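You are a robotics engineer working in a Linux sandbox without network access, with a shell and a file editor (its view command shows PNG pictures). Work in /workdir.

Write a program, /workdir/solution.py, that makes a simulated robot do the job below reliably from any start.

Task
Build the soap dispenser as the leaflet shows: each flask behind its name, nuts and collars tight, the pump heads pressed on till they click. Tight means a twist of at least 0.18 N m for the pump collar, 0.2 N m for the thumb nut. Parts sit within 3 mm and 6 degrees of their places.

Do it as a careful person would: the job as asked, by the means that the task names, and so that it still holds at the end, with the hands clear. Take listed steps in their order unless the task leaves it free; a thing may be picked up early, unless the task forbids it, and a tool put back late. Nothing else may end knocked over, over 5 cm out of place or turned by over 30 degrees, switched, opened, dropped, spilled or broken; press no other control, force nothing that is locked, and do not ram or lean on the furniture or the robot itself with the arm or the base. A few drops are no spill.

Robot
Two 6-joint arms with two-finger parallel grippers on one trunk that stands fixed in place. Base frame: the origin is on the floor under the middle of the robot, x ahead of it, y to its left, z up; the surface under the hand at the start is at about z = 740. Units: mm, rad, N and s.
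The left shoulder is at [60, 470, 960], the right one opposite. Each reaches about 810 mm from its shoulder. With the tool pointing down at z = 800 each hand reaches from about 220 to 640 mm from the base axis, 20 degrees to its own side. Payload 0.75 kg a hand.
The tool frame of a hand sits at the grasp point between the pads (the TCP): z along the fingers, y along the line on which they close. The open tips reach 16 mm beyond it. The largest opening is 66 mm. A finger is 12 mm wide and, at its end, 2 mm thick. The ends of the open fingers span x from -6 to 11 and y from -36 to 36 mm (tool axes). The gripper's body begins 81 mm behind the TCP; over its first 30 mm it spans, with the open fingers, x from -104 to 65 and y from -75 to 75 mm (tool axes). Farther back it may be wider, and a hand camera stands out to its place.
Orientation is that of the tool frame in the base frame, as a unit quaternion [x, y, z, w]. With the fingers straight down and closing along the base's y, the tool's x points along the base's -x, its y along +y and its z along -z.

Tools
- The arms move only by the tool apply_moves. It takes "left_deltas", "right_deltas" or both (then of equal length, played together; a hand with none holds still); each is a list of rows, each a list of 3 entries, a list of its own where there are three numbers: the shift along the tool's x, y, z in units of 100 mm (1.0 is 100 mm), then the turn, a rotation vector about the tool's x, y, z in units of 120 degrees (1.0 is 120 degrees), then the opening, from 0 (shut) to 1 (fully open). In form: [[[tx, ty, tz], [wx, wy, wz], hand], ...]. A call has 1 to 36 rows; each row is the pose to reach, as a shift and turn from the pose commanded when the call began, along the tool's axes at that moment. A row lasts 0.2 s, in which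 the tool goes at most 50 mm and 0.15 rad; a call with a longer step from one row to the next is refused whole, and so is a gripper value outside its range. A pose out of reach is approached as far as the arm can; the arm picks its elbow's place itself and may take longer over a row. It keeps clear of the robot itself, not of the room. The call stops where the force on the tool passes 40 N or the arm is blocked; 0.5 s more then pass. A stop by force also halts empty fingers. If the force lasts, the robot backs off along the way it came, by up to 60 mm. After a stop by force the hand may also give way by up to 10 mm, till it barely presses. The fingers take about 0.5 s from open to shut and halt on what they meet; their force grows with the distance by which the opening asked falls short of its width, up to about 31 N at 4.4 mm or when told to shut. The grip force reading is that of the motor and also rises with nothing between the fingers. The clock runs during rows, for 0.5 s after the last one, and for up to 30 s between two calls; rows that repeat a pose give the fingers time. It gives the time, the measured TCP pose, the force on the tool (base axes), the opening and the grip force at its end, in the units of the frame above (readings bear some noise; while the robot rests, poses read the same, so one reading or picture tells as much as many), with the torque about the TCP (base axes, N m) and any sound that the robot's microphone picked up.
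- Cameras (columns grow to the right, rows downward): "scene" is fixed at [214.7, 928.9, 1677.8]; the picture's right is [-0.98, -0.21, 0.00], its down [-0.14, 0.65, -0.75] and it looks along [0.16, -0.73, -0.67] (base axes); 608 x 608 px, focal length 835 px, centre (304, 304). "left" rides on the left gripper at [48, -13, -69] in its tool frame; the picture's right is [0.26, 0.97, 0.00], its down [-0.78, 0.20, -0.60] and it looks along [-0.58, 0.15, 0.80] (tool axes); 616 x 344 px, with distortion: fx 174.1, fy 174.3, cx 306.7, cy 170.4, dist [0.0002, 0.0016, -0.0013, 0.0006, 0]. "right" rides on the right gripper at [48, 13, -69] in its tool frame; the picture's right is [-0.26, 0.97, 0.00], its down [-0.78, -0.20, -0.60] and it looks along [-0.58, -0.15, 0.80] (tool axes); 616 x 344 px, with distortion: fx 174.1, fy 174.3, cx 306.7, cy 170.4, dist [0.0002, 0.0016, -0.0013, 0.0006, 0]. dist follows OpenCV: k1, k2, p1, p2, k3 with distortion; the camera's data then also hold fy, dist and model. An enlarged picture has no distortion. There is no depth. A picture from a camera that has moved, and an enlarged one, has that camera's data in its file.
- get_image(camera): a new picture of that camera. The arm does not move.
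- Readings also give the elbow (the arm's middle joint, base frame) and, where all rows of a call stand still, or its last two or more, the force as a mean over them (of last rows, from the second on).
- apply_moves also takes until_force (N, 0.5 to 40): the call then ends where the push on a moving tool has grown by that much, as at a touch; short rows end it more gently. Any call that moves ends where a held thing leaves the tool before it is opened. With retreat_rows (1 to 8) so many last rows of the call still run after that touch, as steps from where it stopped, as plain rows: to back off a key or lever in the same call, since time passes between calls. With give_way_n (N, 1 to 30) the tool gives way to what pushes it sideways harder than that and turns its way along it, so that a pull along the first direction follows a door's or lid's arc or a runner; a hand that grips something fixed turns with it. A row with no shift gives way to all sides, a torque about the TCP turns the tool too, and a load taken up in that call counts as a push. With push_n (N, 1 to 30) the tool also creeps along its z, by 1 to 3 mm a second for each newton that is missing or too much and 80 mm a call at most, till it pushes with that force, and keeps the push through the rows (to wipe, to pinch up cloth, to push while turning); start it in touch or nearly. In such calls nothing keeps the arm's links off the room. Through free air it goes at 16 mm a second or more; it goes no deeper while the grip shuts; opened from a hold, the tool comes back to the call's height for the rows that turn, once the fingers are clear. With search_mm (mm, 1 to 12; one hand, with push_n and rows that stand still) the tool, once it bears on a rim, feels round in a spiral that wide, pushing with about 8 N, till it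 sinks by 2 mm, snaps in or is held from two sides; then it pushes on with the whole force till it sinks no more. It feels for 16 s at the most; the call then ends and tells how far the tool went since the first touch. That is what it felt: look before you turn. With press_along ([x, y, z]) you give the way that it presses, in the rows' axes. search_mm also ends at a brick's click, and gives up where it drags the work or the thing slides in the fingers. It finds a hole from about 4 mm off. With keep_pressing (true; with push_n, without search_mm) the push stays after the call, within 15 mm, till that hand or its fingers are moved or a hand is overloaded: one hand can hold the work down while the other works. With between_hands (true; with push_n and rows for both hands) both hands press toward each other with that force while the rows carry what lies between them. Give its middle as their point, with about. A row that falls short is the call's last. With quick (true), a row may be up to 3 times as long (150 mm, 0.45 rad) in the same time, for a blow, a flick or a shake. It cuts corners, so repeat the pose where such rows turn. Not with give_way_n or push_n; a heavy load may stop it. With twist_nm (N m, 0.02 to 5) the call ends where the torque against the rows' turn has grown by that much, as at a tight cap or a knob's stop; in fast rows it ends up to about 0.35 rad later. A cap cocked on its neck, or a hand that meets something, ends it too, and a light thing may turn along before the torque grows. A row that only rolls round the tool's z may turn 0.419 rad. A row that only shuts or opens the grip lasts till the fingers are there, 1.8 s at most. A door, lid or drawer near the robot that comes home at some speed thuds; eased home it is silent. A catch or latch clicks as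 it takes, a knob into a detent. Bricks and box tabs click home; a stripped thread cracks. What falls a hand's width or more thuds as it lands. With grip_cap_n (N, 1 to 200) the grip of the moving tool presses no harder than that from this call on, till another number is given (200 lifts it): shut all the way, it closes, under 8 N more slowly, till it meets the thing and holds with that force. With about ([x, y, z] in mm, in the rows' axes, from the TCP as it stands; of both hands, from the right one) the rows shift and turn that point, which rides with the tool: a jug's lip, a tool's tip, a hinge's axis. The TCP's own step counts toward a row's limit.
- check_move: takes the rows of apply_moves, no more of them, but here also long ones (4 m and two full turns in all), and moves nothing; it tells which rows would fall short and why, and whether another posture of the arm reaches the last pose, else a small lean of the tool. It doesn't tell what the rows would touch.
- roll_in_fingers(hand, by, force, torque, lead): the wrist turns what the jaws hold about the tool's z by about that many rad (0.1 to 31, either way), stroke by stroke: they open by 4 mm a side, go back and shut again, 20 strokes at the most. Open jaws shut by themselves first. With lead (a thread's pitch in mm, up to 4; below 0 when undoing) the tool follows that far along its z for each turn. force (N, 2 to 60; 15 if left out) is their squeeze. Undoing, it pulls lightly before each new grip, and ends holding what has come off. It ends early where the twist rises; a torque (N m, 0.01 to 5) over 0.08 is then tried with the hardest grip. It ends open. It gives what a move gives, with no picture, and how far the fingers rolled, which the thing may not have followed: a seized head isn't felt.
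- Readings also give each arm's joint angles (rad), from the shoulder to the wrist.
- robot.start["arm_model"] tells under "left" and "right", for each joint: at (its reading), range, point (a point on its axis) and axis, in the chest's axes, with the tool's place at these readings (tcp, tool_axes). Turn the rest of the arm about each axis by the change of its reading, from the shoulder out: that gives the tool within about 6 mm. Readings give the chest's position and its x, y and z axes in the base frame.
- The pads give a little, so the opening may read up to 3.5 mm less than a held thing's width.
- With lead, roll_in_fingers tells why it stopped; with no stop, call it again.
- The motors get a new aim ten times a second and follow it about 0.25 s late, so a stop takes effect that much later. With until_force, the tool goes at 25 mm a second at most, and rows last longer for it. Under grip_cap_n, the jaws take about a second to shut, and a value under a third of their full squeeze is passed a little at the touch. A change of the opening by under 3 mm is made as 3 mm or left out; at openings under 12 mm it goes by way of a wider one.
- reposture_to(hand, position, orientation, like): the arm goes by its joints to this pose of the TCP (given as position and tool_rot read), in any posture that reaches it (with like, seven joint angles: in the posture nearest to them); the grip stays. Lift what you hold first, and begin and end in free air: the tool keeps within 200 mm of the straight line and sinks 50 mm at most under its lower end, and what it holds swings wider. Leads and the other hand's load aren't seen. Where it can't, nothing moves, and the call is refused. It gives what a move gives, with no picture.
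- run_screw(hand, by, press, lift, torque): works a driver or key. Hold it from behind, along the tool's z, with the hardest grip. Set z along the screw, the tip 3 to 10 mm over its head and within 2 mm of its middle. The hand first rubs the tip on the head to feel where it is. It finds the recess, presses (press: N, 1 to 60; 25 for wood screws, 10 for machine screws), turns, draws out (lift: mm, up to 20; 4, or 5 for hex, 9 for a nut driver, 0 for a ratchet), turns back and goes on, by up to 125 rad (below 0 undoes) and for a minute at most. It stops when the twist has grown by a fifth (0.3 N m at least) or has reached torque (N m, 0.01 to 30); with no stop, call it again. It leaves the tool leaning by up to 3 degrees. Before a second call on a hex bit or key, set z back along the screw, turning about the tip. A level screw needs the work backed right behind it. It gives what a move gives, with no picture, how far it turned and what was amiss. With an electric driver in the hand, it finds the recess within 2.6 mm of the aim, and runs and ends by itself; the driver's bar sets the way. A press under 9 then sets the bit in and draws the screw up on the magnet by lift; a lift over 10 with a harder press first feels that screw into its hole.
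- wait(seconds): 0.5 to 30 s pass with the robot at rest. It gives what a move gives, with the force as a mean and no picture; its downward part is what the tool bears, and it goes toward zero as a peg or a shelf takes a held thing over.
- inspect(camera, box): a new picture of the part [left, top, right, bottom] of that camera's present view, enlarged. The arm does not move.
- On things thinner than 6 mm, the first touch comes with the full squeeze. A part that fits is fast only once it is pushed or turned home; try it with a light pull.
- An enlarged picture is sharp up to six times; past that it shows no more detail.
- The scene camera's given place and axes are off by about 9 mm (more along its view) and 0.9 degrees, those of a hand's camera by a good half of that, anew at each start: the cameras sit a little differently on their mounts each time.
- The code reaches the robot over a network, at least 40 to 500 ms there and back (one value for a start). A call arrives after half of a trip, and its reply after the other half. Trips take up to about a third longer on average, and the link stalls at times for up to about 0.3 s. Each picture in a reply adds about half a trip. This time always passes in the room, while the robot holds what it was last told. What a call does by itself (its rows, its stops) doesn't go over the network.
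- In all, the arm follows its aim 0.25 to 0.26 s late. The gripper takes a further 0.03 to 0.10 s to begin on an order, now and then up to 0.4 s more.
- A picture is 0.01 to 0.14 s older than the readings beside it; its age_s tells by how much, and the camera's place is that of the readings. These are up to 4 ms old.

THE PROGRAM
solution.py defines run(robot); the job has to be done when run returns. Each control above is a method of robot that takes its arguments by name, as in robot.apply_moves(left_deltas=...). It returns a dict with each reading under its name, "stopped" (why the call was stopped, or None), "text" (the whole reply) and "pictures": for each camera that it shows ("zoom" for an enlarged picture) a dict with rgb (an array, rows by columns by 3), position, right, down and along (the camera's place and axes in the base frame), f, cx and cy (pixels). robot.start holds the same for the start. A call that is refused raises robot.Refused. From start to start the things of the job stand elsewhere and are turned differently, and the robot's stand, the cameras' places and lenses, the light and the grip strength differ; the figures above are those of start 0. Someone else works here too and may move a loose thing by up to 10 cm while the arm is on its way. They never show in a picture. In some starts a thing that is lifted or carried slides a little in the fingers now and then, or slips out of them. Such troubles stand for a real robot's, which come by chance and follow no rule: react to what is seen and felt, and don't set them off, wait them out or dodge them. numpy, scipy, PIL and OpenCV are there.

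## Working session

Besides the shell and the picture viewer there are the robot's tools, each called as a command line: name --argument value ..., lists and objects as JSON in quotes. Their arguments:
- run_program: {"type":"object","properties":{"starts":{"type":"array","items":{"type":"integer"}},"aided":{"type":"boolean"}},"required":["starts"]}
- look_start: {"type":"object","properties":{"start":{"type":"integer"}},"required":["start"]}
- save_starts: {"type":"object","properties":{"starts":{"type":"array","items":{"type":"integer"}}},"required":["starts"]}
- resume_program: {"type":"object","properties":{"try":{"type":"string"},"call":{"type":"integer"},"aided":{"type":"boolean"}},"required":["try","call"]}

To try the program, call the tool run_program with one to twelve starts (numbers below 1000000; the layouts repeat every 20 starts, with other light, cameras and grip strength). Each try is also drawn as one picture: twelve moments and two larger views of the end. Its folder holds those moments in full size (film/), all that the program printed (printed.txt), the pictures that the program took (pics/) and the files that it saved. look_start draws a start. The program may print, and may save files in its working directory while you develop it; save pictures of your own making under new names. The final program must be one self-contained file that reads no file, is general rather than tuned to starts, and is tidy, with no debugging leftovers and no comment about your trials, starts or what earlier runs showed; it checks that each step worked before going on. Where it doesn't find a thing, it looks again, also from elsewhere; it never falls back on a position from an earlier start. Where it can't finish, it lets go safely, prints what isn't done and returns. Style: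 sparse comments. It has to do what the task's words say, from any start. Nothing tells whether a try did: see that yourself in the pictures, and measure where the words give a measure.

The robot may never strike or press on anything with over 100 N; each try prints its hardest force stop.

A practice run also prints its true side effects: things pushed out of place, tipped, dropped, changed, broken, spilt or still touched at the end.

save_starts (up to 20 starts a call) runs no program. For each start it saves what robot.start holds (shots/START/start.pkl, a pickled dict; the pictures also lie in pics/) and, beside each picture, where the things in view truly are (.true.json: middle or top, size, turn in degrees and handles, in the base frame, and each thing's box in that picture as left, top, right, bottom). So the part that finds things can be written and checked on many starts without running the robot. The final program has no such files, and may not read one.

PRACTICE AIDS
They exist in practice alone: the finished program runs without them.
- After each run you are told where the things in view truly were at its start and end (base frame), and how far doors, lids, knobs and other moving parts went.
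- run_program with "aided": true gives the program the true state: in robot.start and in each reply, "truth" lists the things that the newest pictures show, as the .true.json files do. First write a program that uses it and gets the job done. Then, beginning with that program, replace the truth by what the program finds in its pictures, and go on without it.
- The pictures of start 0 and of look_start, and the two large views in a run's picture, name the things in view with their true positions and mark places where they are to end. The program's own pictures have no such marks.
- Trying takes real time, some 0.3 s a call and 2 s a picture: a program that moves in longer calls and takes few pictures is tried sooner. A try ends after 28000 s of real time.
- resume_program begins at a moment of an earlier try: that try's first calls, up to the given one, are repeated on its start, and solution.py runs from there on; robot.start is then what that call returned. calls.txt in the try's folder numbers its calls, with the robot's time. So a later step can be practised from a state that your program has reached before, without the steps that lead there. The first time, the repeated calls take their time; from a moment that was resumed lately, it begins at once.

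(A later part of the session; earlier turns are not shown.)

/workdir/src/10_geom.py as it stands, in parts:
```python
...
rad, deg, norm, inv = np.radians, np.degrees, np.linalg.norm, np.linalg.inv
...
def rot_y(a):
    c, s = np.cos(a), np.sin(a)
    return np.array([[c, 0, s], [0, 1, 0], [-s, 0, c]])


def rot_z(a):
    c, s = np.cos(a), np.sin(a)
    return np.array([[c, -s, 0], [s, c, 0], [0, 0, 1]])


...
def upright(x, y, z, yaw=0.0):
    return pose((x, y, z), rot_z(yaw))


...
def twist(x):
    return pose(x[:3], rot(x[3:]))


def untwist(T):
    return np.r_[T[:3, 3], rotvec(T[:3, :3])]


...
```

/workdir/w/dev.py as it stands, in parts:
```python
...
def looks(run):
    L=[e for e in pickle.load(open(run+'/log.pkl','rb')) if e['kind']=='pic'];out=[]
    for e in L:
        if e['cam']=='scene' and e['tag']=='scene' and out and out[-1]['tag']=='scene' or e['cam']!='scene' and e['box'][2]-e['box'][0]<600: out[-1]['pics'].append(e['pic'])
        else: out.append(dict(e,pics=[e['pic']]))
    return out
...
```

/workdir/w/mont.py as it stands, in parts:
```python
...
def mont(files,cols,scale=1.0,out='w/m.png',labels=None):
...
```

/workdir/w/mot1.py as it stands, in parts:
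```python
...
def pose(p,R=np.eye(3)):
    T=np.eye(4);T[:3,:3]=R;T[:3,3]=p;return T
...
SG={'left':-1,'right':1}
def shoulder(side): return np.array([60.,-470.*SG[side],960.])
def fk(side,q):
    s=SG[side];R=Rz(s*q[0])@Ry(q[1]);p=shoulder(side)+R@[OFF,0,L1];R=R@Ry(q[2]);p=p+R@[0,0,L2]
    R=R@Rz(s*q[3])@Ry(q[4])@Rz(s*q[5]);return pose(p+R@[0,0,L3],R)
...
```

```bash
cd /workdir && cat w/kin0.py w/baf.py w/ba.py w/baset.py w/loc0.py solution.py | head -330; cat w/mont.py
```

```text
exec(open('w/dev.py').read())
from scipy.optimize import least_squares
S=pickle.load(open('w/ba.pkl','rb'));MO=pickle.load(open('w/mount.pkl','rb'))
if not os.path.exists('w/kin0.pkl'):
    D={}
    for st in S:
        K=[k for k in looks(f'runs/005_start{st}') if k['tag'] not in('grip','fing')]
        D[st]=[dict(side=k['side'],q=k['q'],qc=k['qc'],T=k['T'],true=S[st]['B']@inv(S[st]['T'][i])@MO[st,k['side']]) for i,k in enumerate(K) if k['cam']!='scene']
    pickle.dump(D,open('w/kin0.pkl','wb'))
D=pickle.load(open('w/kin0.pkl','rb'))
src=open('w/mot1.py').read();ns={};exec(src,ns);fk,ik=ns['fk'],ns['ik']
for st in D:
    print('start',st)
    for d in D[st]:
        qt=ik(d['side'],d['true']);e=untwist(inv(d['T'])@d['true'])
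        if st!=5: print(d['side'][0],d['q'],'tcp',(d['true']-d['T'])[:3,3].round(1),deg(e[3:]).round(1),'dq',None if qt is None else deg(qt-d['q']).round(1),'lag',deg(d['q']-d['qc']).round(1))
exec(open('w/dev.py').read())
import json
data=[]
for st in (2,5,10):
    K=[k for k in looks(f'runs/005_start{st}') if k['tag']=='fing']
    for side in ('right','left'):
        ks=[k for k in K if k['side']==side][:3]
        data.append(dict(st=st,side=side,V=[[View(p) for p in k['pics']] for k in ks],w=[k['width'] for k in ks]))
        data[-1]['M0']=inv(data[-1]['V'][0][0].read)@ks[0]['T']
for d in data:
    V=d['V'][0];s=fingers(66);T=d['M0']
    C=T@twists(np.c_[grid(*[np.arange(-10,11,1.5)]*3),np.zeros((14**3,3))])
    T=C[rate(V[0],s,T,[],C,1.5).argmax()]
    d['T']=fit(V,s,T,[],np.eye(4),[5,5,5,.02,.02,.02],[4,3,2,1.5,1]).T
gk=[k for k in GF if k!='bx'];n=len(gk)+6*len(data);G0=dict(GF)
for reach in [3,3,3,2.5,2.5,2,2,2,1.5,1.5,1,1,1,.5,.5,.3,.3,.3]:
    H=np.zeros((n,n));b=np.zeros(n);fo=to=0
    for i,k in enumerate(gk): H[i,i]+=1/9;b[i]+=(G0[k]-GF[k])/9
    for di,d in enumerate(data):
        ii=len(gk)+6*di+np.arange(6);T=d['T'];w=1/np.array([3,3,3,.005,.005,.005])**2;H[ii,ii]+=w;b[ii]-=w*untwist(T@inv(d['M0']))
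        for V,wd in zip(d['V'],d['w']):
            s=fingers(wd);e=inv(T)[:3,3];p,dd,num=s.edges(e);vis=~s.hides(e,p)
            dP=[(fingers(wd,dict(GF,**{k:GF[k]+1e-5})).edges(e)[0]-p)[vis]/1e-5@T[:3,:3].T for k in gk];X=apply(T,p[vis]);dd=dd[vis]@T[:3,:3].T
            for v in V:
                keep,uv,nn=v.outline(X,dd,num[vis],4);x=X[keep];scale=v.f/x[:,2];floor=np.hypot(.5,.05*scale)
                wide=np.maximum(reach*scale*.5,1.5);off,stg=v.crossings(uv,nn,int(wide.max()+1.5))
                mer=np.sqrt(np.minimum(stg,.1)*10)*np.exp(-.5*(off/np.maximum(wide*.5,floor)[:,None])**2);bb=np.arange(len(x)),mer.argmax(1);r=off[bb];w=mer[bb]/(8*floor**2)
                g=np.c_[nn,-(nn*x[:,:2]).sum(1)/x[:,2]]*scale[:,None]
                J=np.hstack([(g*q[keep]).sum(1)[:,None] for q in dP]+[g,np.cross(x,g)]);jj=np.r_[np.arange(len(gk)),ii]
                H[np.ix_(jj,jj)]+=J.T@(J*w[:,None]);b[jj]+=J.T@(w*r);fo+=((w>0)&(abs(r)<2*floor)).sum();to+=len(r)
    x=np.linalg.solve(H,b)*1.3
    for i,k in enumerate(gk): GF[k]+=x[i]
    for di,d in enumerate(data): d['T']=twist(x[len(gk)+6*di:][:6])@d['T']
print(fo/to,{k:round(float(v),3) for k,v in GF.items()})
for d in data:
    u=[1,1,1,57.3,57.3,57.3];print(d['st'],d['side'],untwist(inv(d['T']))*u,untwist(inv(d['M0']))*u)
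    for V,wd in zip(d['V'],d['w']):
        f=fit(V,fingers(wd),d['T'],[],np.eye(4),[5,5,5,.02,.02,.02],[2,1,.5,.3]);print('    %.2f'%f.share,untwist(inv(f.T)@d['T'])*u)
json.dump(GF,open('w/GF.json','w'));pickle.dump({(d['st'],d['side']):d['T'] for d in data},open('w/mount.pkl','wb'))
mont([draw(v,[(fingers(d['w'][j]),d['T'])],gain=.45) for d in data[4:] for j in (0,2) for v in d['V'][j]],3,1,'w/m2.png')
exec(open('w/dev.py').read())
import json
if os.path.exists('w/G.json'): G.update(json.load(open('w/G.json')))
exec(open('w/baset.py').read())
NAMES='base rack yoke nut collar head insert flask tray'.split()
FING=fingers(66)
state=pickle.load(open('w/ba.pkl','rb')) if os.path.exists('w/ba.pkl') else {}
D={}
for st in STARTS:
    K=[k for k in looks(f'runs/005_start{st}') if k['tag'] not in('grip','fing')];tr=truth0(st)
    S=state.setdefault(st,{})
    if 'B' not in S: S['B']=board0(tr);S['parts']=parts0(tr,S['B']);S['T']={};S['f']={'left':0,'right':0,'scene':0}
    S['W']=[T for n,T in parts0(tr,np.eye(4))]
    for k in K:
        k['V']=[View(p) for p in k['pics']]
        for v in k['V']: v.f0=v.f;v.rgb=v.rgb;v.tone=v.tone.astype(np.float16)
        del k['pics']
        k['occ']=[] if k['cam']=='scene' else [(FING,inv(k['V'][0].read)@k['T'],2.5)]
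    D[st]=K
class Warm:
    def __init__(s,V): s.V=V
    def __enter__(s):
        for v in s.V: v.tone=v.tone.astype(np.float32)
    def __exit__(s,*a):
        for v in s.V: v.tone=v.tone.astype(np.float16);v.fields={}
def merged(SH,parts):
    m=Shape(1).add(SH['base'],np.eye(4)).add(SH['rack'],np.eye(4))
    for n,T in parts: m.add(SH[n],T)
    return m
SH={n:make(n,G) for n in NAMES}
for st,K in D.items():
    S=state[st];M=merged(SH,S['parts'])
    for i,k in enumerate(K):
        if i in S['T'] and S.get('share',{}).get(i,0)>REDO: continue
        V=k['V'];T=inv(V[0].read)@S['B']
        with Warm(V):
            sc=k['cam']=='scene';z=V[0].f/175
            best=None
            near=[j for j in S['T'] if j!=i and K[j]['cam']==k['cam'] and S.get('share',{}).get(j,0)>REDO]
            inits=[T]
            if near and not sc:
                for j in sorted(near,key=lambda j:norm(K[j]['q']-k['q']))[:2]: inits.append(S['T'][j]@inv(S['B'])@K[j]['V'][0].read@T)
            for T in inits:
                C=twists(np.c_[np.zeros((13**3,3)),rad(grid(*[np.arange(-6,7.)]*3))*([.25,.25,.25] if sc else 1)])@T
                s=rate(V[0],M,T,k['occ'],C,8 if sc else 2.5,400)
                for j in np.argsort(-s)[:2]:
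                    f=fit(V,M,C[j],k['occ'],np.eye(4),[15,15,15,.05,.05,.05],np.array([8,6,5,4,3,3,2,2,1.2,1.2,.7,.5])*(.15 if sc else 1))
                    if best is None or f.share>best.share: best=f
        S['T'][i]=best.T;S.setdefault('share',{})[i]=best.share;print(st,i,k['tag'],'%.2f'%best.share,end='; ',flush=True)
gk=[k for k in G if k not in FIX];gi={k:i for i,k in enumerate(gk)};n=len(gk);idx={}
for st,K in D.items():
    for key,m in [('B',3),('left',1),('right',1),('scene',1)]+[(('p',j),3) for j in range(len(state[st]['parts']))]+[(('c',i),6) for i in range(len(K))]:
        idx[st,key]=np.arange(n,n+m);n+=m
G0=dict(G)
for reach in REACH:
    SH={a:make(a,G) for a in NAMES};eye=np.array([300,200,900.])
    DS={a:[] for a in NAMES}
    for k in gk:
        for a in NAMES:
            s=make(a,dict(G,**{k:G[k]+1e-4}))
            if s.edges(eye)[0].shape==SH[a].edges(eye)[0].shape and np.abs(s.edges(eye)[0]-SH[a].edges(eye)[0]).max()>1e-7: DS[a].append((k,s))
    H=np.zeros((n,n));b=np.zeros(n)
    for k in gk: H[gi[k],gi[k]]+=1/4;b[gi[k]]+=(G0[k]-G[k])/4
    stat={a:[0,0] for a in NAMES}
    for st,K in D.items():
        S=state[st];M=merged(SH,S['parts'])
        for c in ('left','right','scene'): j=idx[st,c];H[j,j]+=1/FSIG**2;b[j]-=S['f'][c]/FSIG**2
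        for j,(a,P) in enumerate(S['parts']):
            Wp=S['B']@P;r=np.r_[(S['W'][j]-Wp)[:2,3],wrap(yaw_of(S['W'][j])-yaw_of(Wp))];R=S['B'][:2,:2]
            J=np.zeros((3,6));J[:2,:2]=R;J[2,2]=1;J[:2,3:5]=np.eye(2);d=R@P[:2,3];J[:2,5]=-d[1],d[0];J[2,5]=1
            w=1/np.array([.35,.35,.006])**2/(1+(r/[1,1,.02])**2);ii=np.r_[idx[st,('p',j)],idx[st,'B']];H[np.ix_(ii,ii)]+=J.T@(J*w[:,None]);b[ii]+=J.T@(w*r)
        for i,k in enumerate(K):
            T=S['T'][i];trust=1 if S['share'][i]>TRUST else .02;ii=idx[st,('c',i)];H[ii,ii]+=1/np.array([10,10,10,.05,.05,.05])**2
            for v in k['V']: v.f=v.f0*(1+S['f'][k['cam']])
            fo=to=0
            with Warm(k['V']):
              for j,(a,P) in [(-1,('base',np.eye(4))),(-1,('rack',np.eye(4)))]+list(enumerate(S['parts'])):
                To=T@P;e=inv(To)[:3,3];p,d,num=SH[a].edges(e);X=apply(To,p)
                vis=np.flatnonzero((X[:,2]>15)&np.any([v.inside(v.project(X)) for v in k['V']],0))
                if not len(vis): continue
                vis=vis[~M.hides(inv(T)[:3,3],apply(P,p[vis]))]
                for o,Tt,gr in k['occ']: vis=vis[~o.hides(inv(Tt)[:3,3],apply(inv(Tt),X[vis]),gr)]
                if not len(vis): continue
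                dP=[(s.edges(e)[0]-p)[vis]/1e-4@To[:3,:3].T for kk,s in DS[a]];X=X[vis];d=d[vis]@To[:3,:3].T;num=num[vis];p=p[vis]
                for v in k['V']:
                    keep,uv,nn=v.outline(X,d,num,4)
                    if not len(keep): continue
                    x=X[keep];scale=v.f/x[:,2];floor=np.hypot(.5,.12*scale)
                    wide=np.maximum(reach*scale,1.5);off,stg=v.crossings(uv,nn,int(wide.max()+1.5))
                    mer=np.sqrt(np.minimum(stg,.1)*10)*np.exp(-.5*(off/np.maximum(wide*.5,floor)[:,None])**2);bb=np.arange(len(x)),mer.argmax(1)
                    r=off[bb];w=trust*mer[bb]/(8*floor**2)
                    g=np.c_[nn,-(nn*x[:,:2]).sum(1)/x[:,2]]*scale[:,None]
                    cols=[g,np.cross(x,g),(nn*(uv-v.centre)).sum(1)[:,None]]+[(g*q[keep]).sum(1)[:,None] for q in dP];jj=list(ii)+list(idx[st,k['cam']])+[gi[kk] for kk,s in DS[a]]
                    if j>=0:
                        gb=g@T[:3,:3];q=p[keep]@P[:3,:3].T;cols+=[gb[:,:2],np.cross(q,gb)[:,2:]];jj+=list(idx[st,('p',j)])
                    J=np.hstack(cols);H[np.ix_(jj,jj)]+=J.T@(J*w[:,None]);b[jj]+=J.T@(w*r)
                    m=((w>0)&(abs(r)<2*floor)).sum();fo+=m;to+=len(r);stat[a][0]+=m;stat[a][1]+=len(r)
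            S['share'][i]=fo/to
    x=np.linalg.solve(H,b)*1.4
    for k in gk: G[k]+=x[gi[k]]
    for st,K in D.items():
        S=state[st];d=x[idx[st,'B']];S['B']=pose(S['B'][:3,3]+[d[0],d[1],0],rot_z(d[2])@S['B'][:3,:3])
        for c in ('left','right','scene'): S['f'][c]+=x[idx[st,c]][0]
        for j,(a,P) in enumerate(S['parts']): d=x[idx[st,('p',j)]];S['parts'][j]=a,pose(P[:3,3]+[d[0],d[1],0],rot_z(d[2])@P[:3,:3])
        for i in range(len(K)): S['T'][i]=twist(x[idx[st,('c',i)]])@S['T'][i]
    print(reach,{a:round(v[0]/v[1],2).item() for a,v in stat.items()},flush=True)
sd=np.sqrt(np.diag(inv(H)))
print(' '.join(f'{k}={G[k]:.2f}'+(f'({sd[gi[k]]:.1f})' if sd[gi[k]]>.1 else '') for k in gk))
for st,K in D.items():
    S=state[st];print(st,{c:round(v,4).item() for c,v in S['f'].items()},np.array([S['share'][i] for i in range(len(K))]),[P[:2,3] for a,P in S['parts'] if a in('yoke','insert')])
json.dump(G,open('w/G.json','w'));pickle.dump(state,open('w/ba.pkl','wb'))
SH={a:make(a,G) for a in NAMES};ims=[];lab=[]
for st,i,j in SHOW:
    k=D[st][i];ims.append(draw(k['V'][j],[(merged(SH,state[st]['parts']),state[st]['T'][i])],k['occ']));lab.append(f'{st}:{i}:{j}')
mont(ims,3,1,'w/m.png',lab)
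STARTS=(2,5,10);REDO=0.8;FSIG=0.0003;TRUST=.55
FIX=['bx0','bx1','by0','by1','fc','tc','ti','tf','hz0','hr2','fnz','ih','fh','hh','nh','ch','yt','th','hsr']
REACH=[2,1.5,1.2,1,1,.8,.6,.6]
SHOW=[(10,12,2),(10,12,1),(10,22,1),(10,22,2),(10,25,1),(10,10,1)]
exec(open('w/dev.py').read())
import json
if os.path.exists('w/G.json'): G.update(json.load(open('w/G.json')))
SH={n:make(n,G) for n in 'base rack board yoke nut collar head insert flask tray'.split()}
FING=fingers(66)
def world(parts):
    "everything as one shape list"
    return [(SH['base'],np.eye(4)),(SH['rack'],np.eye(4))]+[(SH[n],T) for n,T in parts]
out={}
for st in (2,5,10):
    K=looks(f'runs/005_start{st}');tr=truth0(st);B=board0(tr);parts=parts0(tr,B)
    ims=[];lab=[]
    for i,k in enumerate(K):
        if k['tag'] not in('base',): continue
        t=time.time()
        V=[View(p) for p in k['pics']];T=inv(V[0].read)@B
        occ=[(FING,inv(V[0].read)@k['T'],2.5)]
        oth=occ+[(SH[n],T@P,0) for n,P in parts]
        C=twists(np.c_[np.zeros((13**3,3)),rad(grid(*[np.arange(-6,7.)]*3))])@T
        sc=rate(V[0],SH['base'],T,oth,C,2.0)
        best=None
        for j in np.argsort(-sc)[:4]:
            f=fit(V,SH['base'],C[j],occ+[(SH[n],C[j]@P,0) for n,P in parts],np.eye(4),[15,15,15,.05,.05,.05],[5,4,3,2,1.2,.7,.5])
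            if best is None or f.share>best.share: best=f
        f=best;out[st,i]=f.T
        e=untwist(inv(V[0].read)@B@inv(f.T))
        print(st,i,k['side'][0],'%.2f %.2f'%(sc.max(),f.share),f.count,e[:3],deg(e[3:]),np.sqrt(np.diag(f.cov))[:3],'%.1f'%(time.time()-t))
        ims.append(draw(V[0],[(s,f.T@P) for s,P in world(parts)],occ));lab.append(f'{st}:{i}')
    mont(ims,3,1,f'w/m{st}.png',lab)
pickle.dump(out,open('w/loc0.pkl','wb'))
import numpy as np, time, os, json, pickle
from scipy.spatial.transform import Rotation as Rot
np.set_printoptions(precision=3,suppress=True,linewidth=200)
DOWN=Rot.from_quat([0,1,0,0]).as_matrix()
def pose(p,R=np.eye(3)):
    T=np.eye(4);T[:3,:3]=R;T[:3,3]=p;return T
def rv(v): return Rot.from_rotvec(v).as_matrix()
Rz=lambda a:rv([0,0,a]); Ry=lambda a:rv([0,a,0])
def aim(p,az,tilt): return pose(p,Rz(np.radians(az))@Ry(-np.radians(tilt))@DOWN)
L1,OFF,L2,L3=300.,59.55,300.,199.75
SG={'left':-1,'right':1}
def shoulder(side): return np.array([60.,-470.*SG[side],960.])
def fk(side,q):
    s=SG[side];R=Rz(s*q[0])@Ry(q[1]);p=shoulder(side)+R@[OFF,0,L1];R=R@Ry(q[2]);p=p+R@[0,0,L2]
    R=R@Rz(s*q[3])@Ry(q[4])@Rz(s*q[5]);return pose(p+R@[0,0,L3],R)
def ik(side,T):
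    s=SG[side];w=T[:3,3]-L3*T[:3,2]-shoulder(side);az=np.arctan2(w[1],w[0]);d=np.linalg.norm(w);U=np.hypot(L1,OFF);b=np.arctan2(OFF,L1)
    c=(d*d-U*U-L2*L2)/(2*U*L2)
    if c>0.97: return None
    e=np.arccos(c);q2=np.arctan2(np.hypot(w[0],w[1]),w[2])-np.arctan2(L2*np.sin(e),U+L2*np.cos(e))-b;q3=e+b
    M=(Rz(az)@Ry(q2+q3)).T@T[:3,:3]
    return np.array([s*az,q2,q3,s*np.arctan2(M[1,2],M[0,2]),np.arccos(M[2,2]),s*np.arctan2(M[2,1],-M[2,0])])
LOG=[]
class Arm:
    def __init__(s,robot,side):
        s.robot=robot;s.side=side;s.take(robot.start);s.cmd=s.T.copy();s.grip=1.0
    def take(s,r):
        s.r=r;s.T=pose(r[s.side+'_position'],Rot.from_quat(r[s.side+'_tool_rot']).as_matrix());s.q=np.delete(r[s.side+'_joint angles'],2)
    def play(s,poses,**kw):
        for i in range(0,len(poses),36):
            rows=[]
            for P in poses[i:i+36]:
                D=np.linalg.inv(s.cmd)@P
                rows.append([(D[:3,3]/100).tolist(),(Rot.from_matrix(D[:3,:3]).as_rotvec()/np.radians(120)).tolist(),s.grip])
            r=s.robot.apply_moves(**{s.side+'_deltas':rows},**kw)
            s.cmd=P.copy();s.take(r)
            LOG.append(dict(kind='move',side=s.side,cmd=s.cmd.copy(),qc=ik(s.side,s.cmd),q=s.q,r={k:v for k,v in r.items() if k!='pictures'}))
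            if r['stopped'] or 'out of reach' in r['text']: print(r['text']); dump(); raise SystemExit
        return r
    def jmove(s,T,hold=1):
        q0=ik(s.side,s.cmd);q1=ik(s.side,T)
        if q1 is None: print('no ik',s.side,T[:3,3]); return False
        for n in range(1,100):
            P=[fk(s.side,q0+(q1-q0)*k/n) for k in range(n+1)]
            if all(np.linalg.norm(a[:3,3]-b[:3,3])<45 and Rot.from_matrix(a[:3,:3].T@b[:3,:3]).magnitude()<.14 for a,b in zip(P,P[1:])): break
        s.play(P[1:]+[T]*hold); return True
    def shot(s,box=(0,0,616,344),cam=None,tag=''):
        cam=cam or s.side
        r=s.robot.inspect(camera=cam,box=[int(b) for b in box])
        p=list(r['pictures'].values())[0]
        LOG.append(dict(kind='pic',side=s.side,cam=cam,box=box,cmd=s.cmd.copy(),T=s.T.copy(),q=s.q.copy(),qc=ik(s.side,s.cmd),pic=p,width=s.r[s.side+'_grip_width'],tag=tag,truth=r.get('truth')))
        return p
def proj(p,X):
    d=X-p['position'];return np.array([d@p['right'],d@p['down']])/(d@p['along'])*p['f']+[p['cx'],p['cy']]
def dump():
    pickle.dump(LOG,open('log.pkl','wb'))
def board(robot):
    t=robot.start['truth'];y=[a for a in t if a['name']=='locking yoke'][0]
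    R=Rz(np.radians(y['yaw']+90));return pose(np.array(y['centre'])*[1,1,0]+R@[212,0,0],R)
def run(robot):
    B=board(robot);W=lambda *p:(B@np.r_[p,1])[:3]
    L=Arm(robot,'left');R=Arm(robot,'right')
    sc=robot.start['pictures']['scene']
    def scene(A,X,h,tag):
        u,v=proj(sc,X);u=np.clip(u,h,608-h);v=np.clip(v,h,608-h);A.shot([u-h,v-h,u+h,v+h],'scene',tag)
    def view(A,T,X=None,h=100,tag=''):
        if not A.jmove(T): return
        p=A.shot(tag=tag)
        for x in X:
            u,v=proj(p,x);g=h*344/616;u=np.clip(u,h,616-h);v=np.clip(v,g,344-g);A.shot([u-h,v-g,u+h,v+g],tag=tag)
    L.jmove(aim([330,480,1050],0,0));R.jmove(aim([330,-480,1050],0,0))
    for X in [W(-25,0,790),W(-212,0,765),W(30,-245,830),W(-130,-245,760),W(-30,270,800),W(-160,240,760)]: scene(L,X,85*sc['f']/620,'scene')
    for A,s in ((R,1),(L,-1)):
        for p,az,t in [((-30,-60*s,960),45*s,35),((-20,-30*s,920),20*s,45),((-10,-60*s,910),60*s,40),((-60,-110*s,930),10*s,25),((-70,-40*s,960),70*s,25),((-150,-80*s,960),30*s,0),((-100,-160*s,960),80*s,10)]:
            view(A,aim(W(*p),az,t),[W(-40,-60,770),W(-40,60,770),W(0,-110*s,840)],110,'base')
        if A is R:
            view(A,aim(W(-30,-245,960),0,20),[W(-55,-245,760),W(30,-245,850)],100,'parts')
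            view(A,aim(W(-5,-245,915),0,40),[W(30,-245,860),W(30,-245,790)],80,'rack')
            view(A,aim(W(-150,-245,900),0,10),[W(-130,-245,760),W(-212,-200,760)],100,'parts')
            view(A,aim(W(-135,-245,815),10,30),[W(-135,-245,763),W(-55,-245,760),W(30,-245,820)],60,'parts')
            view(A,aim(W(-135,-245,815),70,30),[W(-135,-245,763),W(-135,-182,763)],60,'parts')
            view(A,aim(W(-212,-200,805),20,30),[W(-212,-200,758)],60,'parts')
            view(A,aim(W(-212,-60,850),30,15),[W(-212,-90,768),W(-212,0,768)],100,'yoke')
        else:
            view(A,aim(W(-60,260,960),0,15),[W(-60,200,840),W(-60,290,840)],100,'flask')
            view(A,aim(W(-100,200,910),0,35),[W(-65,200,850),W(-65,200,790)],80,'flask')
            view(A,aim(W(-160,240,900),-40,0),[W(-160,240,760)],130,'tray')
            view(A,aim(W(-180,240,830),0,0),[W(-160,190,760),W(-160,290,760)],110,'tray')
        A.jmove(aim(W(-200,-200*s,950),30*s,0))
        for az,t in [(0,0),(90*s,0),(-60*s,0),(45*s,45)]:
            A.jmove(aim(W(-200,-200*s,950),az,t)); scene(A,A.T[:3,3]-70*A.T[:3,2],95*sc['f']/620,'grip')
        A.jmove(aim([520,-560*s,850],0,0)) if A.jmove(aim([420,-560*s,1000],0,0)) else 0
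        for g in [1,.66,.33,0]:
            A.grip=g;A.play([A.cmd]*3);A.shot(tag='fing');A.shot([205,100,411,215],tag='fing');print(A.r[A.side+'_grip_width'],A.r[A.side+'_grasp_force'])
        A.grip=1;A.jmove(aim([330,-480*s,1050],0,0))
    dump()
import sys,cv2,numpy as np
def mont(files,cols,scale=1.0,out='w/m.png',labels=None):
    ims=[cv2.imread(f) if isinstance(f,str) else f for f in files]
    ims=[cv2.resize(i,None,fx=scale,fy=scale,interpolation=cv2.INTER_AREA if scale<1 else cv2.INTER_CUBIC) for i in ims]
    h=max(i.shape[0] for i in ims); w=max(i.shape[1] for i in ims)
    rows=(len(ims)+cols-1)//cols
    M=np.zeros((rows*h,cols*w,3),np.uint8)
    for k,i in enumerate(ims):
        r,c=divmod(k,cols); M[r*h:r*h+i.shape[0],c*w:c*w+i.shape[1]]=i
        t=labels[k] if labels else (files[k].split('/')[-1] if isinstance(files[k],str) else str(k))
        cv2.putText(M,t,(c*w+3,r*h+14),0,0.45,(0,255,255),1)
    cv2.imwrite(out,M)
if __name__=='__main__':
    mont(sys.argv[4:],int(sys.argv[1]),float(sys.argv[2]),sys.argv[3])
```

View /workdir/start0/pics/000_scene.png

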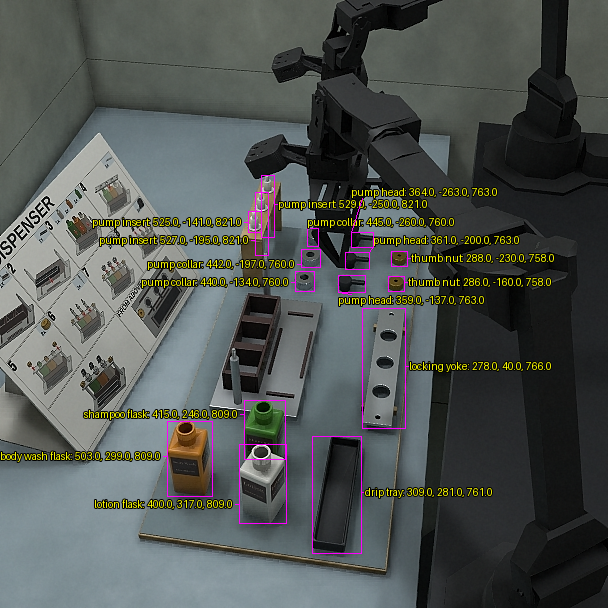

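```bash
cd /workdir && cat > w/t1.py <<'E'
exec(open('w/dev.py').read())
ims=[];lab=[]
for st in (2,5,10):
    K=[k for k in looks(f'runs/005_start{st}') if k['tag']=='base']
    for i in (1,8):
        for j in (0,1):
            ims.append((255*(K[i]['pics'][j]['rgb'][:,:,::-1]/255.)**.6).astype('uint8'));lab.append(f'{st}:{i}:{j}')
mont(ims,4,.8,'w/m.png',lab)
E
python3 w/t1.py
```

```text
(no output)
```

View /workdir/w/m.png

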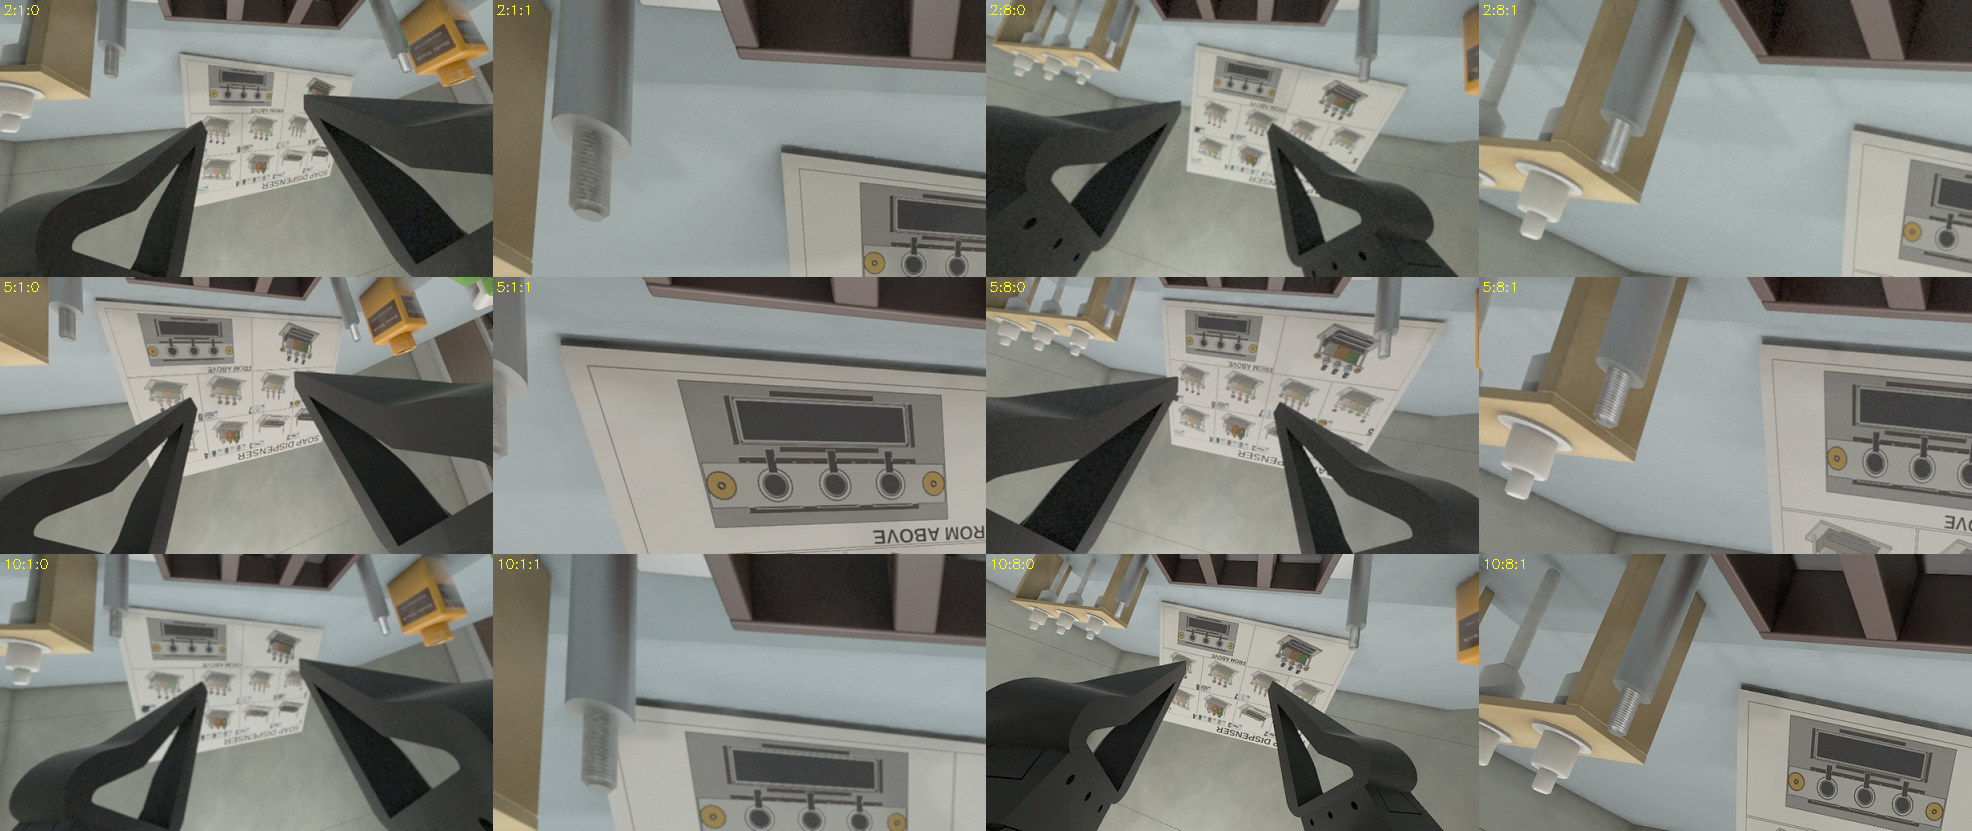

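```bash
cd /workdir && cat > w/t1.py <<'E'
exec(open('w/dev.py').read())
ims=[];lab=[]
for st in (2,5,10):
    K=[k for k in looks(f'runs/005_start{st}') if k['tag']=='base']
    for i in (5,12):
        if i>=len(K): i=len(K)-2
        for j in (0,2):
            ims.append((255*(K[i]['pics'][j]['rgb'][::-1,::-1,::-1]/255.)**.6).astype('uint8').copy());lab.append(f'{st}:{i}:{j}')
mont(ims,4,.8,'w/m.png',lab)
E
python3 w/t1.py
```

```text
(no output)
```

View /workdir/w/m.png

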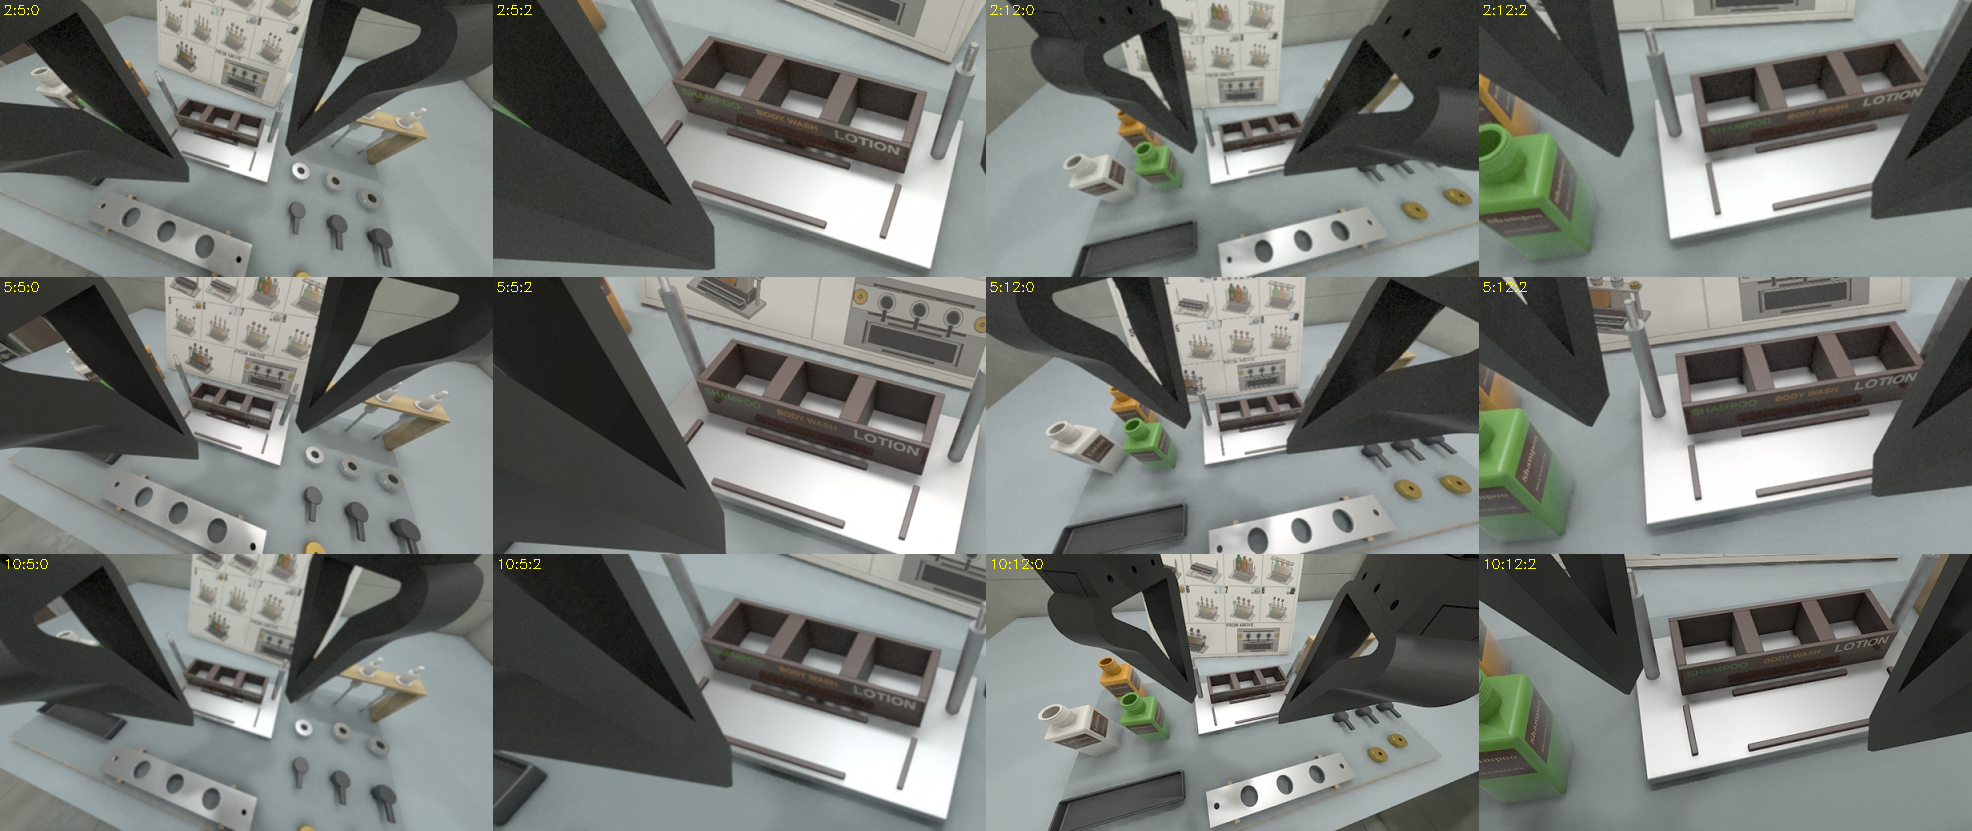

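```bash
cd /workdir && cat > w/kin1.py <<'E'
exec(open('w/dev.py').read())
from scipy.optimize import least_squares
D=pickle.load(open('w/kin0.pkl','rb'))
src=open('w/mot1.py').read();ns={};exec(src,ns);fk,ik=ns['fk'],ns['ik'];SG=ns['SG'];shoulder=ns['shoulder']
def frames(side,q):
    s=SG[side];R=rot_z(s*q[0]);p=shoulder(side);out=[(p,s*R[:,2])]
    R=R@rot_y(q[1]);out.append((p,R[:,1]));p=p+R@[59.55,0,300];R=R@rot_y(q[2]);out.append((p,R[:,1]));p=p+R@[0,0,300]
    out.append((p,s*R[:,2]));R=R@rot_z(s*q[3])@rot_y(q[4]);out.append((p,R[:,1]));out.append((p,s*R[:,2]));R=R@rot_z(s*q[5])
    return out,pose(p+R@[0,0,199.75],R)
def grav(side,q):
    F,T=frames(side,q);e=F[2][0];w=F[3][0]
    M=[(0.8,(F[0][0]+e)/2,1),(0.8,(e+w)/2,2),(0.8,w+110*T[:3,2],5)]
    return np.array([sum(np.cross(c-p,[0,0,-9.8*m])@a/1000 for m,c,k in M if k>=j) for j,(p,a) in enumerate(F)])
for st in D:
  for side in ('right','left'):
    d=[x for x in D[st] if x['side']==side]
    prev=None
    for x in d:
        x['g']=grav(side,x['q']);x['dir']=np.sign(x['q']-prev) if prev is not None else np.zeros(6);prev=x['q']
        x['lag']=x['q']-x['qc']
    d=d[1:]
    def res(p,mode):
        r=[]
        for x in d:
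            dq=p[:6]+(p[6:12]*x['g'] if mode>0 else 0)+(p[12:18]*x['dir'] if mode>1 else 0)
            T=fk(side,x['q']+dq)
            if mode>2: T=twist(p[18:24])@T@twist(p[24:30])
            e=untwist(inv(T)@x['true']);r+=list(e/[.5,.5,.5,.003,.003,.003])
        return np.r_[r,p/np.r_[[.05]*6,[.01]*6,[.01]*6,[3]*3,[.01]*3,[1]*3,[.005]*3]]
    for mode in range(4):
        s=least_squares(res,np.zeros(30),args=(mode,),loss='soft_l1',x_scale=np.r_[[.05]*6,[.01]*6,[.01]*6,[3]*3,[.01]*3,[1]*3,[.005]*3]);r=s.fun[:-30].reshape(-1,6)*[.5,.5,.5,.172,.172,.172]
        p=s.x;print(st,side[0],mode,len(d),'rms',np.sqrt((r**2).mean(0)),*([] if mode<2 else ['off',deg(p[:6]).round(1),'g',deg(p[6:12]),'bl',deg(p[12:18])] if mode==2 else [p[18:21].round(1),deg(p[21:24]).round(1),p[24:27].round(1),deg(p[27:]).round(1)]))
E
python3 w/kin1.py
```

```text
2 r 0 13 rms [0.553 1.416 1.226 0.253 0.141 0.092]
2 r 1 13 rms [0.485 1.308 1.223 0.242 0.137 0.112]
2 r 2 13 rms [0.491 1.212 1.096 0.236 0.139 0.095] off [-0.4  0.8 -0.8 -0.3  2.8 -0.1] g [ 0.     0.032 -0.198  0.314 -0.006  0.   ] bl [ 0.029  0.004  0.061 -0.037  0.071 -0.12 ]
2 r 3 13 rms [0.296 0.341 0.246 0.088 0.119 0.083] [ 0.7 -0.2 -0. ] [-0.   0.4  0.2] [2.7 0.  0.1] [ 0.1 -0.1  0. ]
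2 l 0 10 rms [1.007 0.971 1.217 0.291 0.247 0.077]
2 l 1 10 rms [0.6   0.917 0.943 0.347 0.275 0.066]
2 l 2 10 rms [0.444 0.907 0.885 0.274 0.271 0.067] off [ 1.1 -0.8  0.4 -2.8 -1.1  2.7] g [-0.     0.055  0.172  0.048 -0.34   0.   ] bl [ 0.095  0.056  0.041  0.061 -0.077  0.132]
2 l 3 10 rms [0.383 0.367 0.441 0.08  0.1   0.055] [-0.9 -1.1  0.5] [0.1 0.  0.2] [ 2.2 -0.3 -0.3] [-0.1 -0.3 -0. ]
5 r 0 13 rms [1.514 1.149 0.678 0.317 0.361 0.144]
5 r 1 13 rms [1.007 0.956 0.865 0.359 0.425 0.124]
5 r 2 13 rms [0.864 0.819 0.593 0.283 0.417 0.187] off [ 1.   0.3 -0.2 -2.2 -1.1  2.7] g [-0.    -0.08   0.276  0.02  -0.056 -0.   ] bl [ 0.092  0.075  0.013 -0.031 -0.105  0.103]
5 r 3 13 rms [0.184 0.259 0.276 0.068 0.085 0.086] [-1.8  1.8  1. ] [-0.1  0.1 -0.5] [2.7 0.  0.5] [ 0.1 -0.2  0. ]
5 l 0 10 rms [1.999 1.078 0.929 0.4   0.507 0.205]
5 l 1 10 rms [1.402 1.072 0.856 0.456 0.566 0.171]
5 l 2 10 rms [1.447 1.099 0.932 0.432 0.495 0.149] off [ 1.6 -1.6  1.1 -3.1 -2.7  2. ] g [-0.     0.064  0.288 -0.077 -0.097 -0.   ] bl [ 0.047  0.03   0.01  -0.013 -0.071  0.228]
5 l 3 10 rms [0.349 0.288 0.392 0.062 0.232 0.065] [-0.7  0.  -0.7] [ 0.1 -0.3  0.2] [ 2.5 -0.3 -0.1] [-0.1 -0.4 -0. ]
10 r 0 13 rms [1.02  0.93  0.877 0.175 0.272 0.061]
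10 r 1 13 rms [0.854 0.851 0.832 0.203 0.282 0.056]
10 r 2 13 rms [0.591 0.689 0.758 0.131 0.325 0.108] off [ 0.1  0.4 -0.5 -0.6  0.6 -2. ] g [ 0.    -0.042  0.155  0.072 -0.083  0.   ] bl [ 0.106  0.024  0.057 -0.011  0.     0.045]
10 r 3 13 rms [0.248 0.166 0.266 0.08  0.075 0.089] [-0.9  0.3  1.1] [-0.   0.2 -0.2] [ 2.4  0.1 -0.4] [ 0.1 -0.3 -0. ]
10 l 0 10 rms [1.099 0.853 0.938 0.427 0.492 0.193]
10 l 1 10 rms [0.786 0.828 0.645 0.417 0.543 0.159]
10 l 2 10 rms [0.789 0.716 0.716 0.402 0.52  0.179] off [-0.3 -2.2  2.3  1.7 -2.5  0.4] g [ 0.     0.129 -0.022  0.05   0.246 -0.   ] bl [ 0.057 -0.005 -0.033  0.029 -0.045  0.193]
10 l 3 10 rms [0.07  0.539 0.393 0.31  0.138 0.091] [-1.6 -1.2  1. ] [-0.2 -0.1  0.5] [ 2.9 -0.1  0.1] [-0.2 -0.2 -0. ]
```

```bash
cd /workdir && cat > w/kin2.py <<'E'
exec(open('w/kin1.py').read().split('for st in D')[0])
sets=[]
for si,st in enumerate(D):
  for ai,side in enumerate(('right','left')):
    d=[x for x in D[st] if x['side']==side];prev=None
    for x in d:
        x['g']=grav(side,x['q']);x['dir']=np.sign(x['q']-prev) if prev is not None else np.zeros(6);prev=x['q'];x['lag']=x['q']-x['qc']
    sets.append((si,2*si+ai,side,d[1:]))
sig=np.r_[[10]*3,[.03]*3,[.02]*6,[.01]*6,[1,1,.003]*3,[.05]*36,[.3,.3,.3,.002,.002,.002]*6,[2]*3,[.005]*2]
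def res(u,mode):
    p=u*sig;r=[]
    for si,k,side,d in sets:
        B=upright(*p[18+3*si:20+3*si],p[101],p[20+3*si]);B=pose((500,0,0))@B@pose((-500,0,0))
        for x in d:
            dq=p[27+6*k:33+6*k]+p[6:12]*x['g']+p[12:18]*(x['dir'] if mode==0 else -np.clip(x['lag']*100,-1,1) if mode==1 else 0)
            T=B@fk(side,x['q']+dq)@twist(p[:6])@twist(p[63+6*k:69+6*k])
            r+=list(untwist(inv(T)@x['true'])/[.3,.3,.3,.002,.002,.002])
    return np.r_[r,u]
for mode in range(3):
    s=least_squares(res,np.zeros(len(sig)),args=(mode,),loss='soft_l1',max_nfev=25);p=s.x*sig;r=s.fun[:-len(sig)].reshape(-1,6)*[.3,.3,.3,.115,.115,.115]
    print(mode,'cost',s.cost,'rms',np.sqrt((r**2).mean(0)),'med',np.median(abs(r),0),'\n tool',p[:3],deg(p[3:6]),'g',deg(p[6:12]),'bl',deg(p[12:18]),'B',p[18:27],p[101])
    print(deg(p[27:63]).reshape(6,6).round(1).tolist());print((p[63:99].reshape(6,6)*[1,1,1,57,57,57]).round(2).tolist())
E
time python3 w/kin2.py
```

```text
0 cost 218.86457541328082 rms [0.392 0.436 0.463 0.168 0.141 0.081] med [0.221 0.181 0.249 0.061 0.075 0.058] 
 tool [ 2.773 -0.119  0.501] [-0.056 -0.338 -0.416] g [ 0.    -0.037  0.053  0.181 -0.189 -0.   ] bl [-0.012  0.009  0.017  0.001 -0.012 -0.005] B [ 2.405  4.685  0.011 -4.772  1.375  0.001 -2.448  3.547  0.006] 2.714906671375542
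[[-0.5, 0.8, -0.6, -0.4, 2.6, 0.9], [1.5, 0.8, -0.4, -2.8, -0.8, 2.0], [0.5, 0.9, -0.7, -2.0, -0.8, 2.5], [1.2, 0.8, -0.5, -2.7, -1.8, 1.0], [-0.3, 0.7, -0.5, -0.5, 0.6, -1.7], [-0.3, 0.2, 0.2, 1.8, -1.9, -0.3]]
[[-0.14, 0.13, 0.07, 0.03, 0.12, 0.0], [-0.16, -0.03, -0.26, -0.06, 0.04, -0.0], [0.01, 0.13, 0.2, 0.16, 0.06, 0.0], [0.15, -0.31, -0.12, -0.24, -0.12, 0.0], [0.29, 0.15, -0.17, 0.03, 0.0, -0.0], [-0.08, -0.14, 0.33, 0.0, -0.15, 0.0]]
1 cost 216.67483739137958 rms [0.38  0.429 0.467 0.171 0.142 0.084] med [0.236 0.178 0.236 0.066 0.074 0.064] 
 tool [ 2.5   -0.095  0.626] [-0.051 -0.375 -0.419] g [ 0.    -0.038  0.071  0.206 -0.129  0.   ] bl [0.029 0.032 0.028 0.002 0.028 0.015] B [ 2.862  4.654  0.011 -4.622  1.462  0.001 -2.292  3.376  0.005] 2.637150992091857
[[-0.5, 0.8, -0.6, -0.4, 2.6, 0.9], [1.5, 0.7, -0.3, -2.8, -0.8, 2.1], [0.5, 0.8, -0.7, -2.0, -0.8, 2.5], [1.2, 0.7, -0.4, -2.7, -1.8, 1.0], [-0.3, 0.7, -0.5, -0.5, 0.7, -1.7], [-0.3, 0.1, 0.2, 1.8, -1.9, -0.2]]
[[-0.14, 0.13, 0.09, 0.06, 0.11, 0.0], [-0.11, -0.04, -0.39, -0.08, 0.02, -0.0], [0.03, 0.11, 0.15, 0.17, 0.07, 0.0], [0.08, -0.27, -0.03, -0.3, -0.12, 0.0], [0.19, 0.21, -0.19, 0.03, 0.01, -0.0], [-0.04, -0.18, 0.29, -0.0, -0.14, 0.0]]
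2 cost 222.61888411822594 rms [0.4   0.44  0.483 0.167 0.145 0.083] med [0.239 0.199 0.256 0.059 0.075 0.058] 
 tool [ 2.65  -0.09   0.511] [-0.059 -0.35  -0.418] g [ 0.    -0.033  0.042  0.18  -0.128  0.   ] bl [-0.  0.  0. -0. -0.  0.] B [ 2.468  4.781  0.011 -4.639  1.321  0.    -2.392  3.567  0.006] 2.54931354479974
[[-0.6, 0.8, -0.5, -0.4, 2.6, 0.9], [1.5, 0.8, -0.3, -2.8, -0.8, 2.0], [0.6, 0.8, -0.7, -2.0, -0.8, 2.5], [1.2, 0.7, -0.4, -2.7, -1.8, 1.0], [-0.3, 0.6, -0.4, -0.5, 0.6, -1.7], [-0.3, 0.1, 0.3, 1.8, -1.8, -0.3]]
[[-0.13, 0.11, 0.12, 0.05, 0.12, 0.0], [-0.15, -0.02, -0.29, -0.07, 0.04, -0.0], [0.01, 0.07, 0.15, 0.17, 0.07, 0.0], [0.13, -0.24, -0.12, -0.28, -0.13, 0.0], [0.25, 0.16, -0.15, 0.04, -0.0, -0.0], [-0.06, -0.11, 0.28, -0.01, -0.15, 0.0]]
real	0m46.282s
user	0m53.175s
sys	0m0.056s
```

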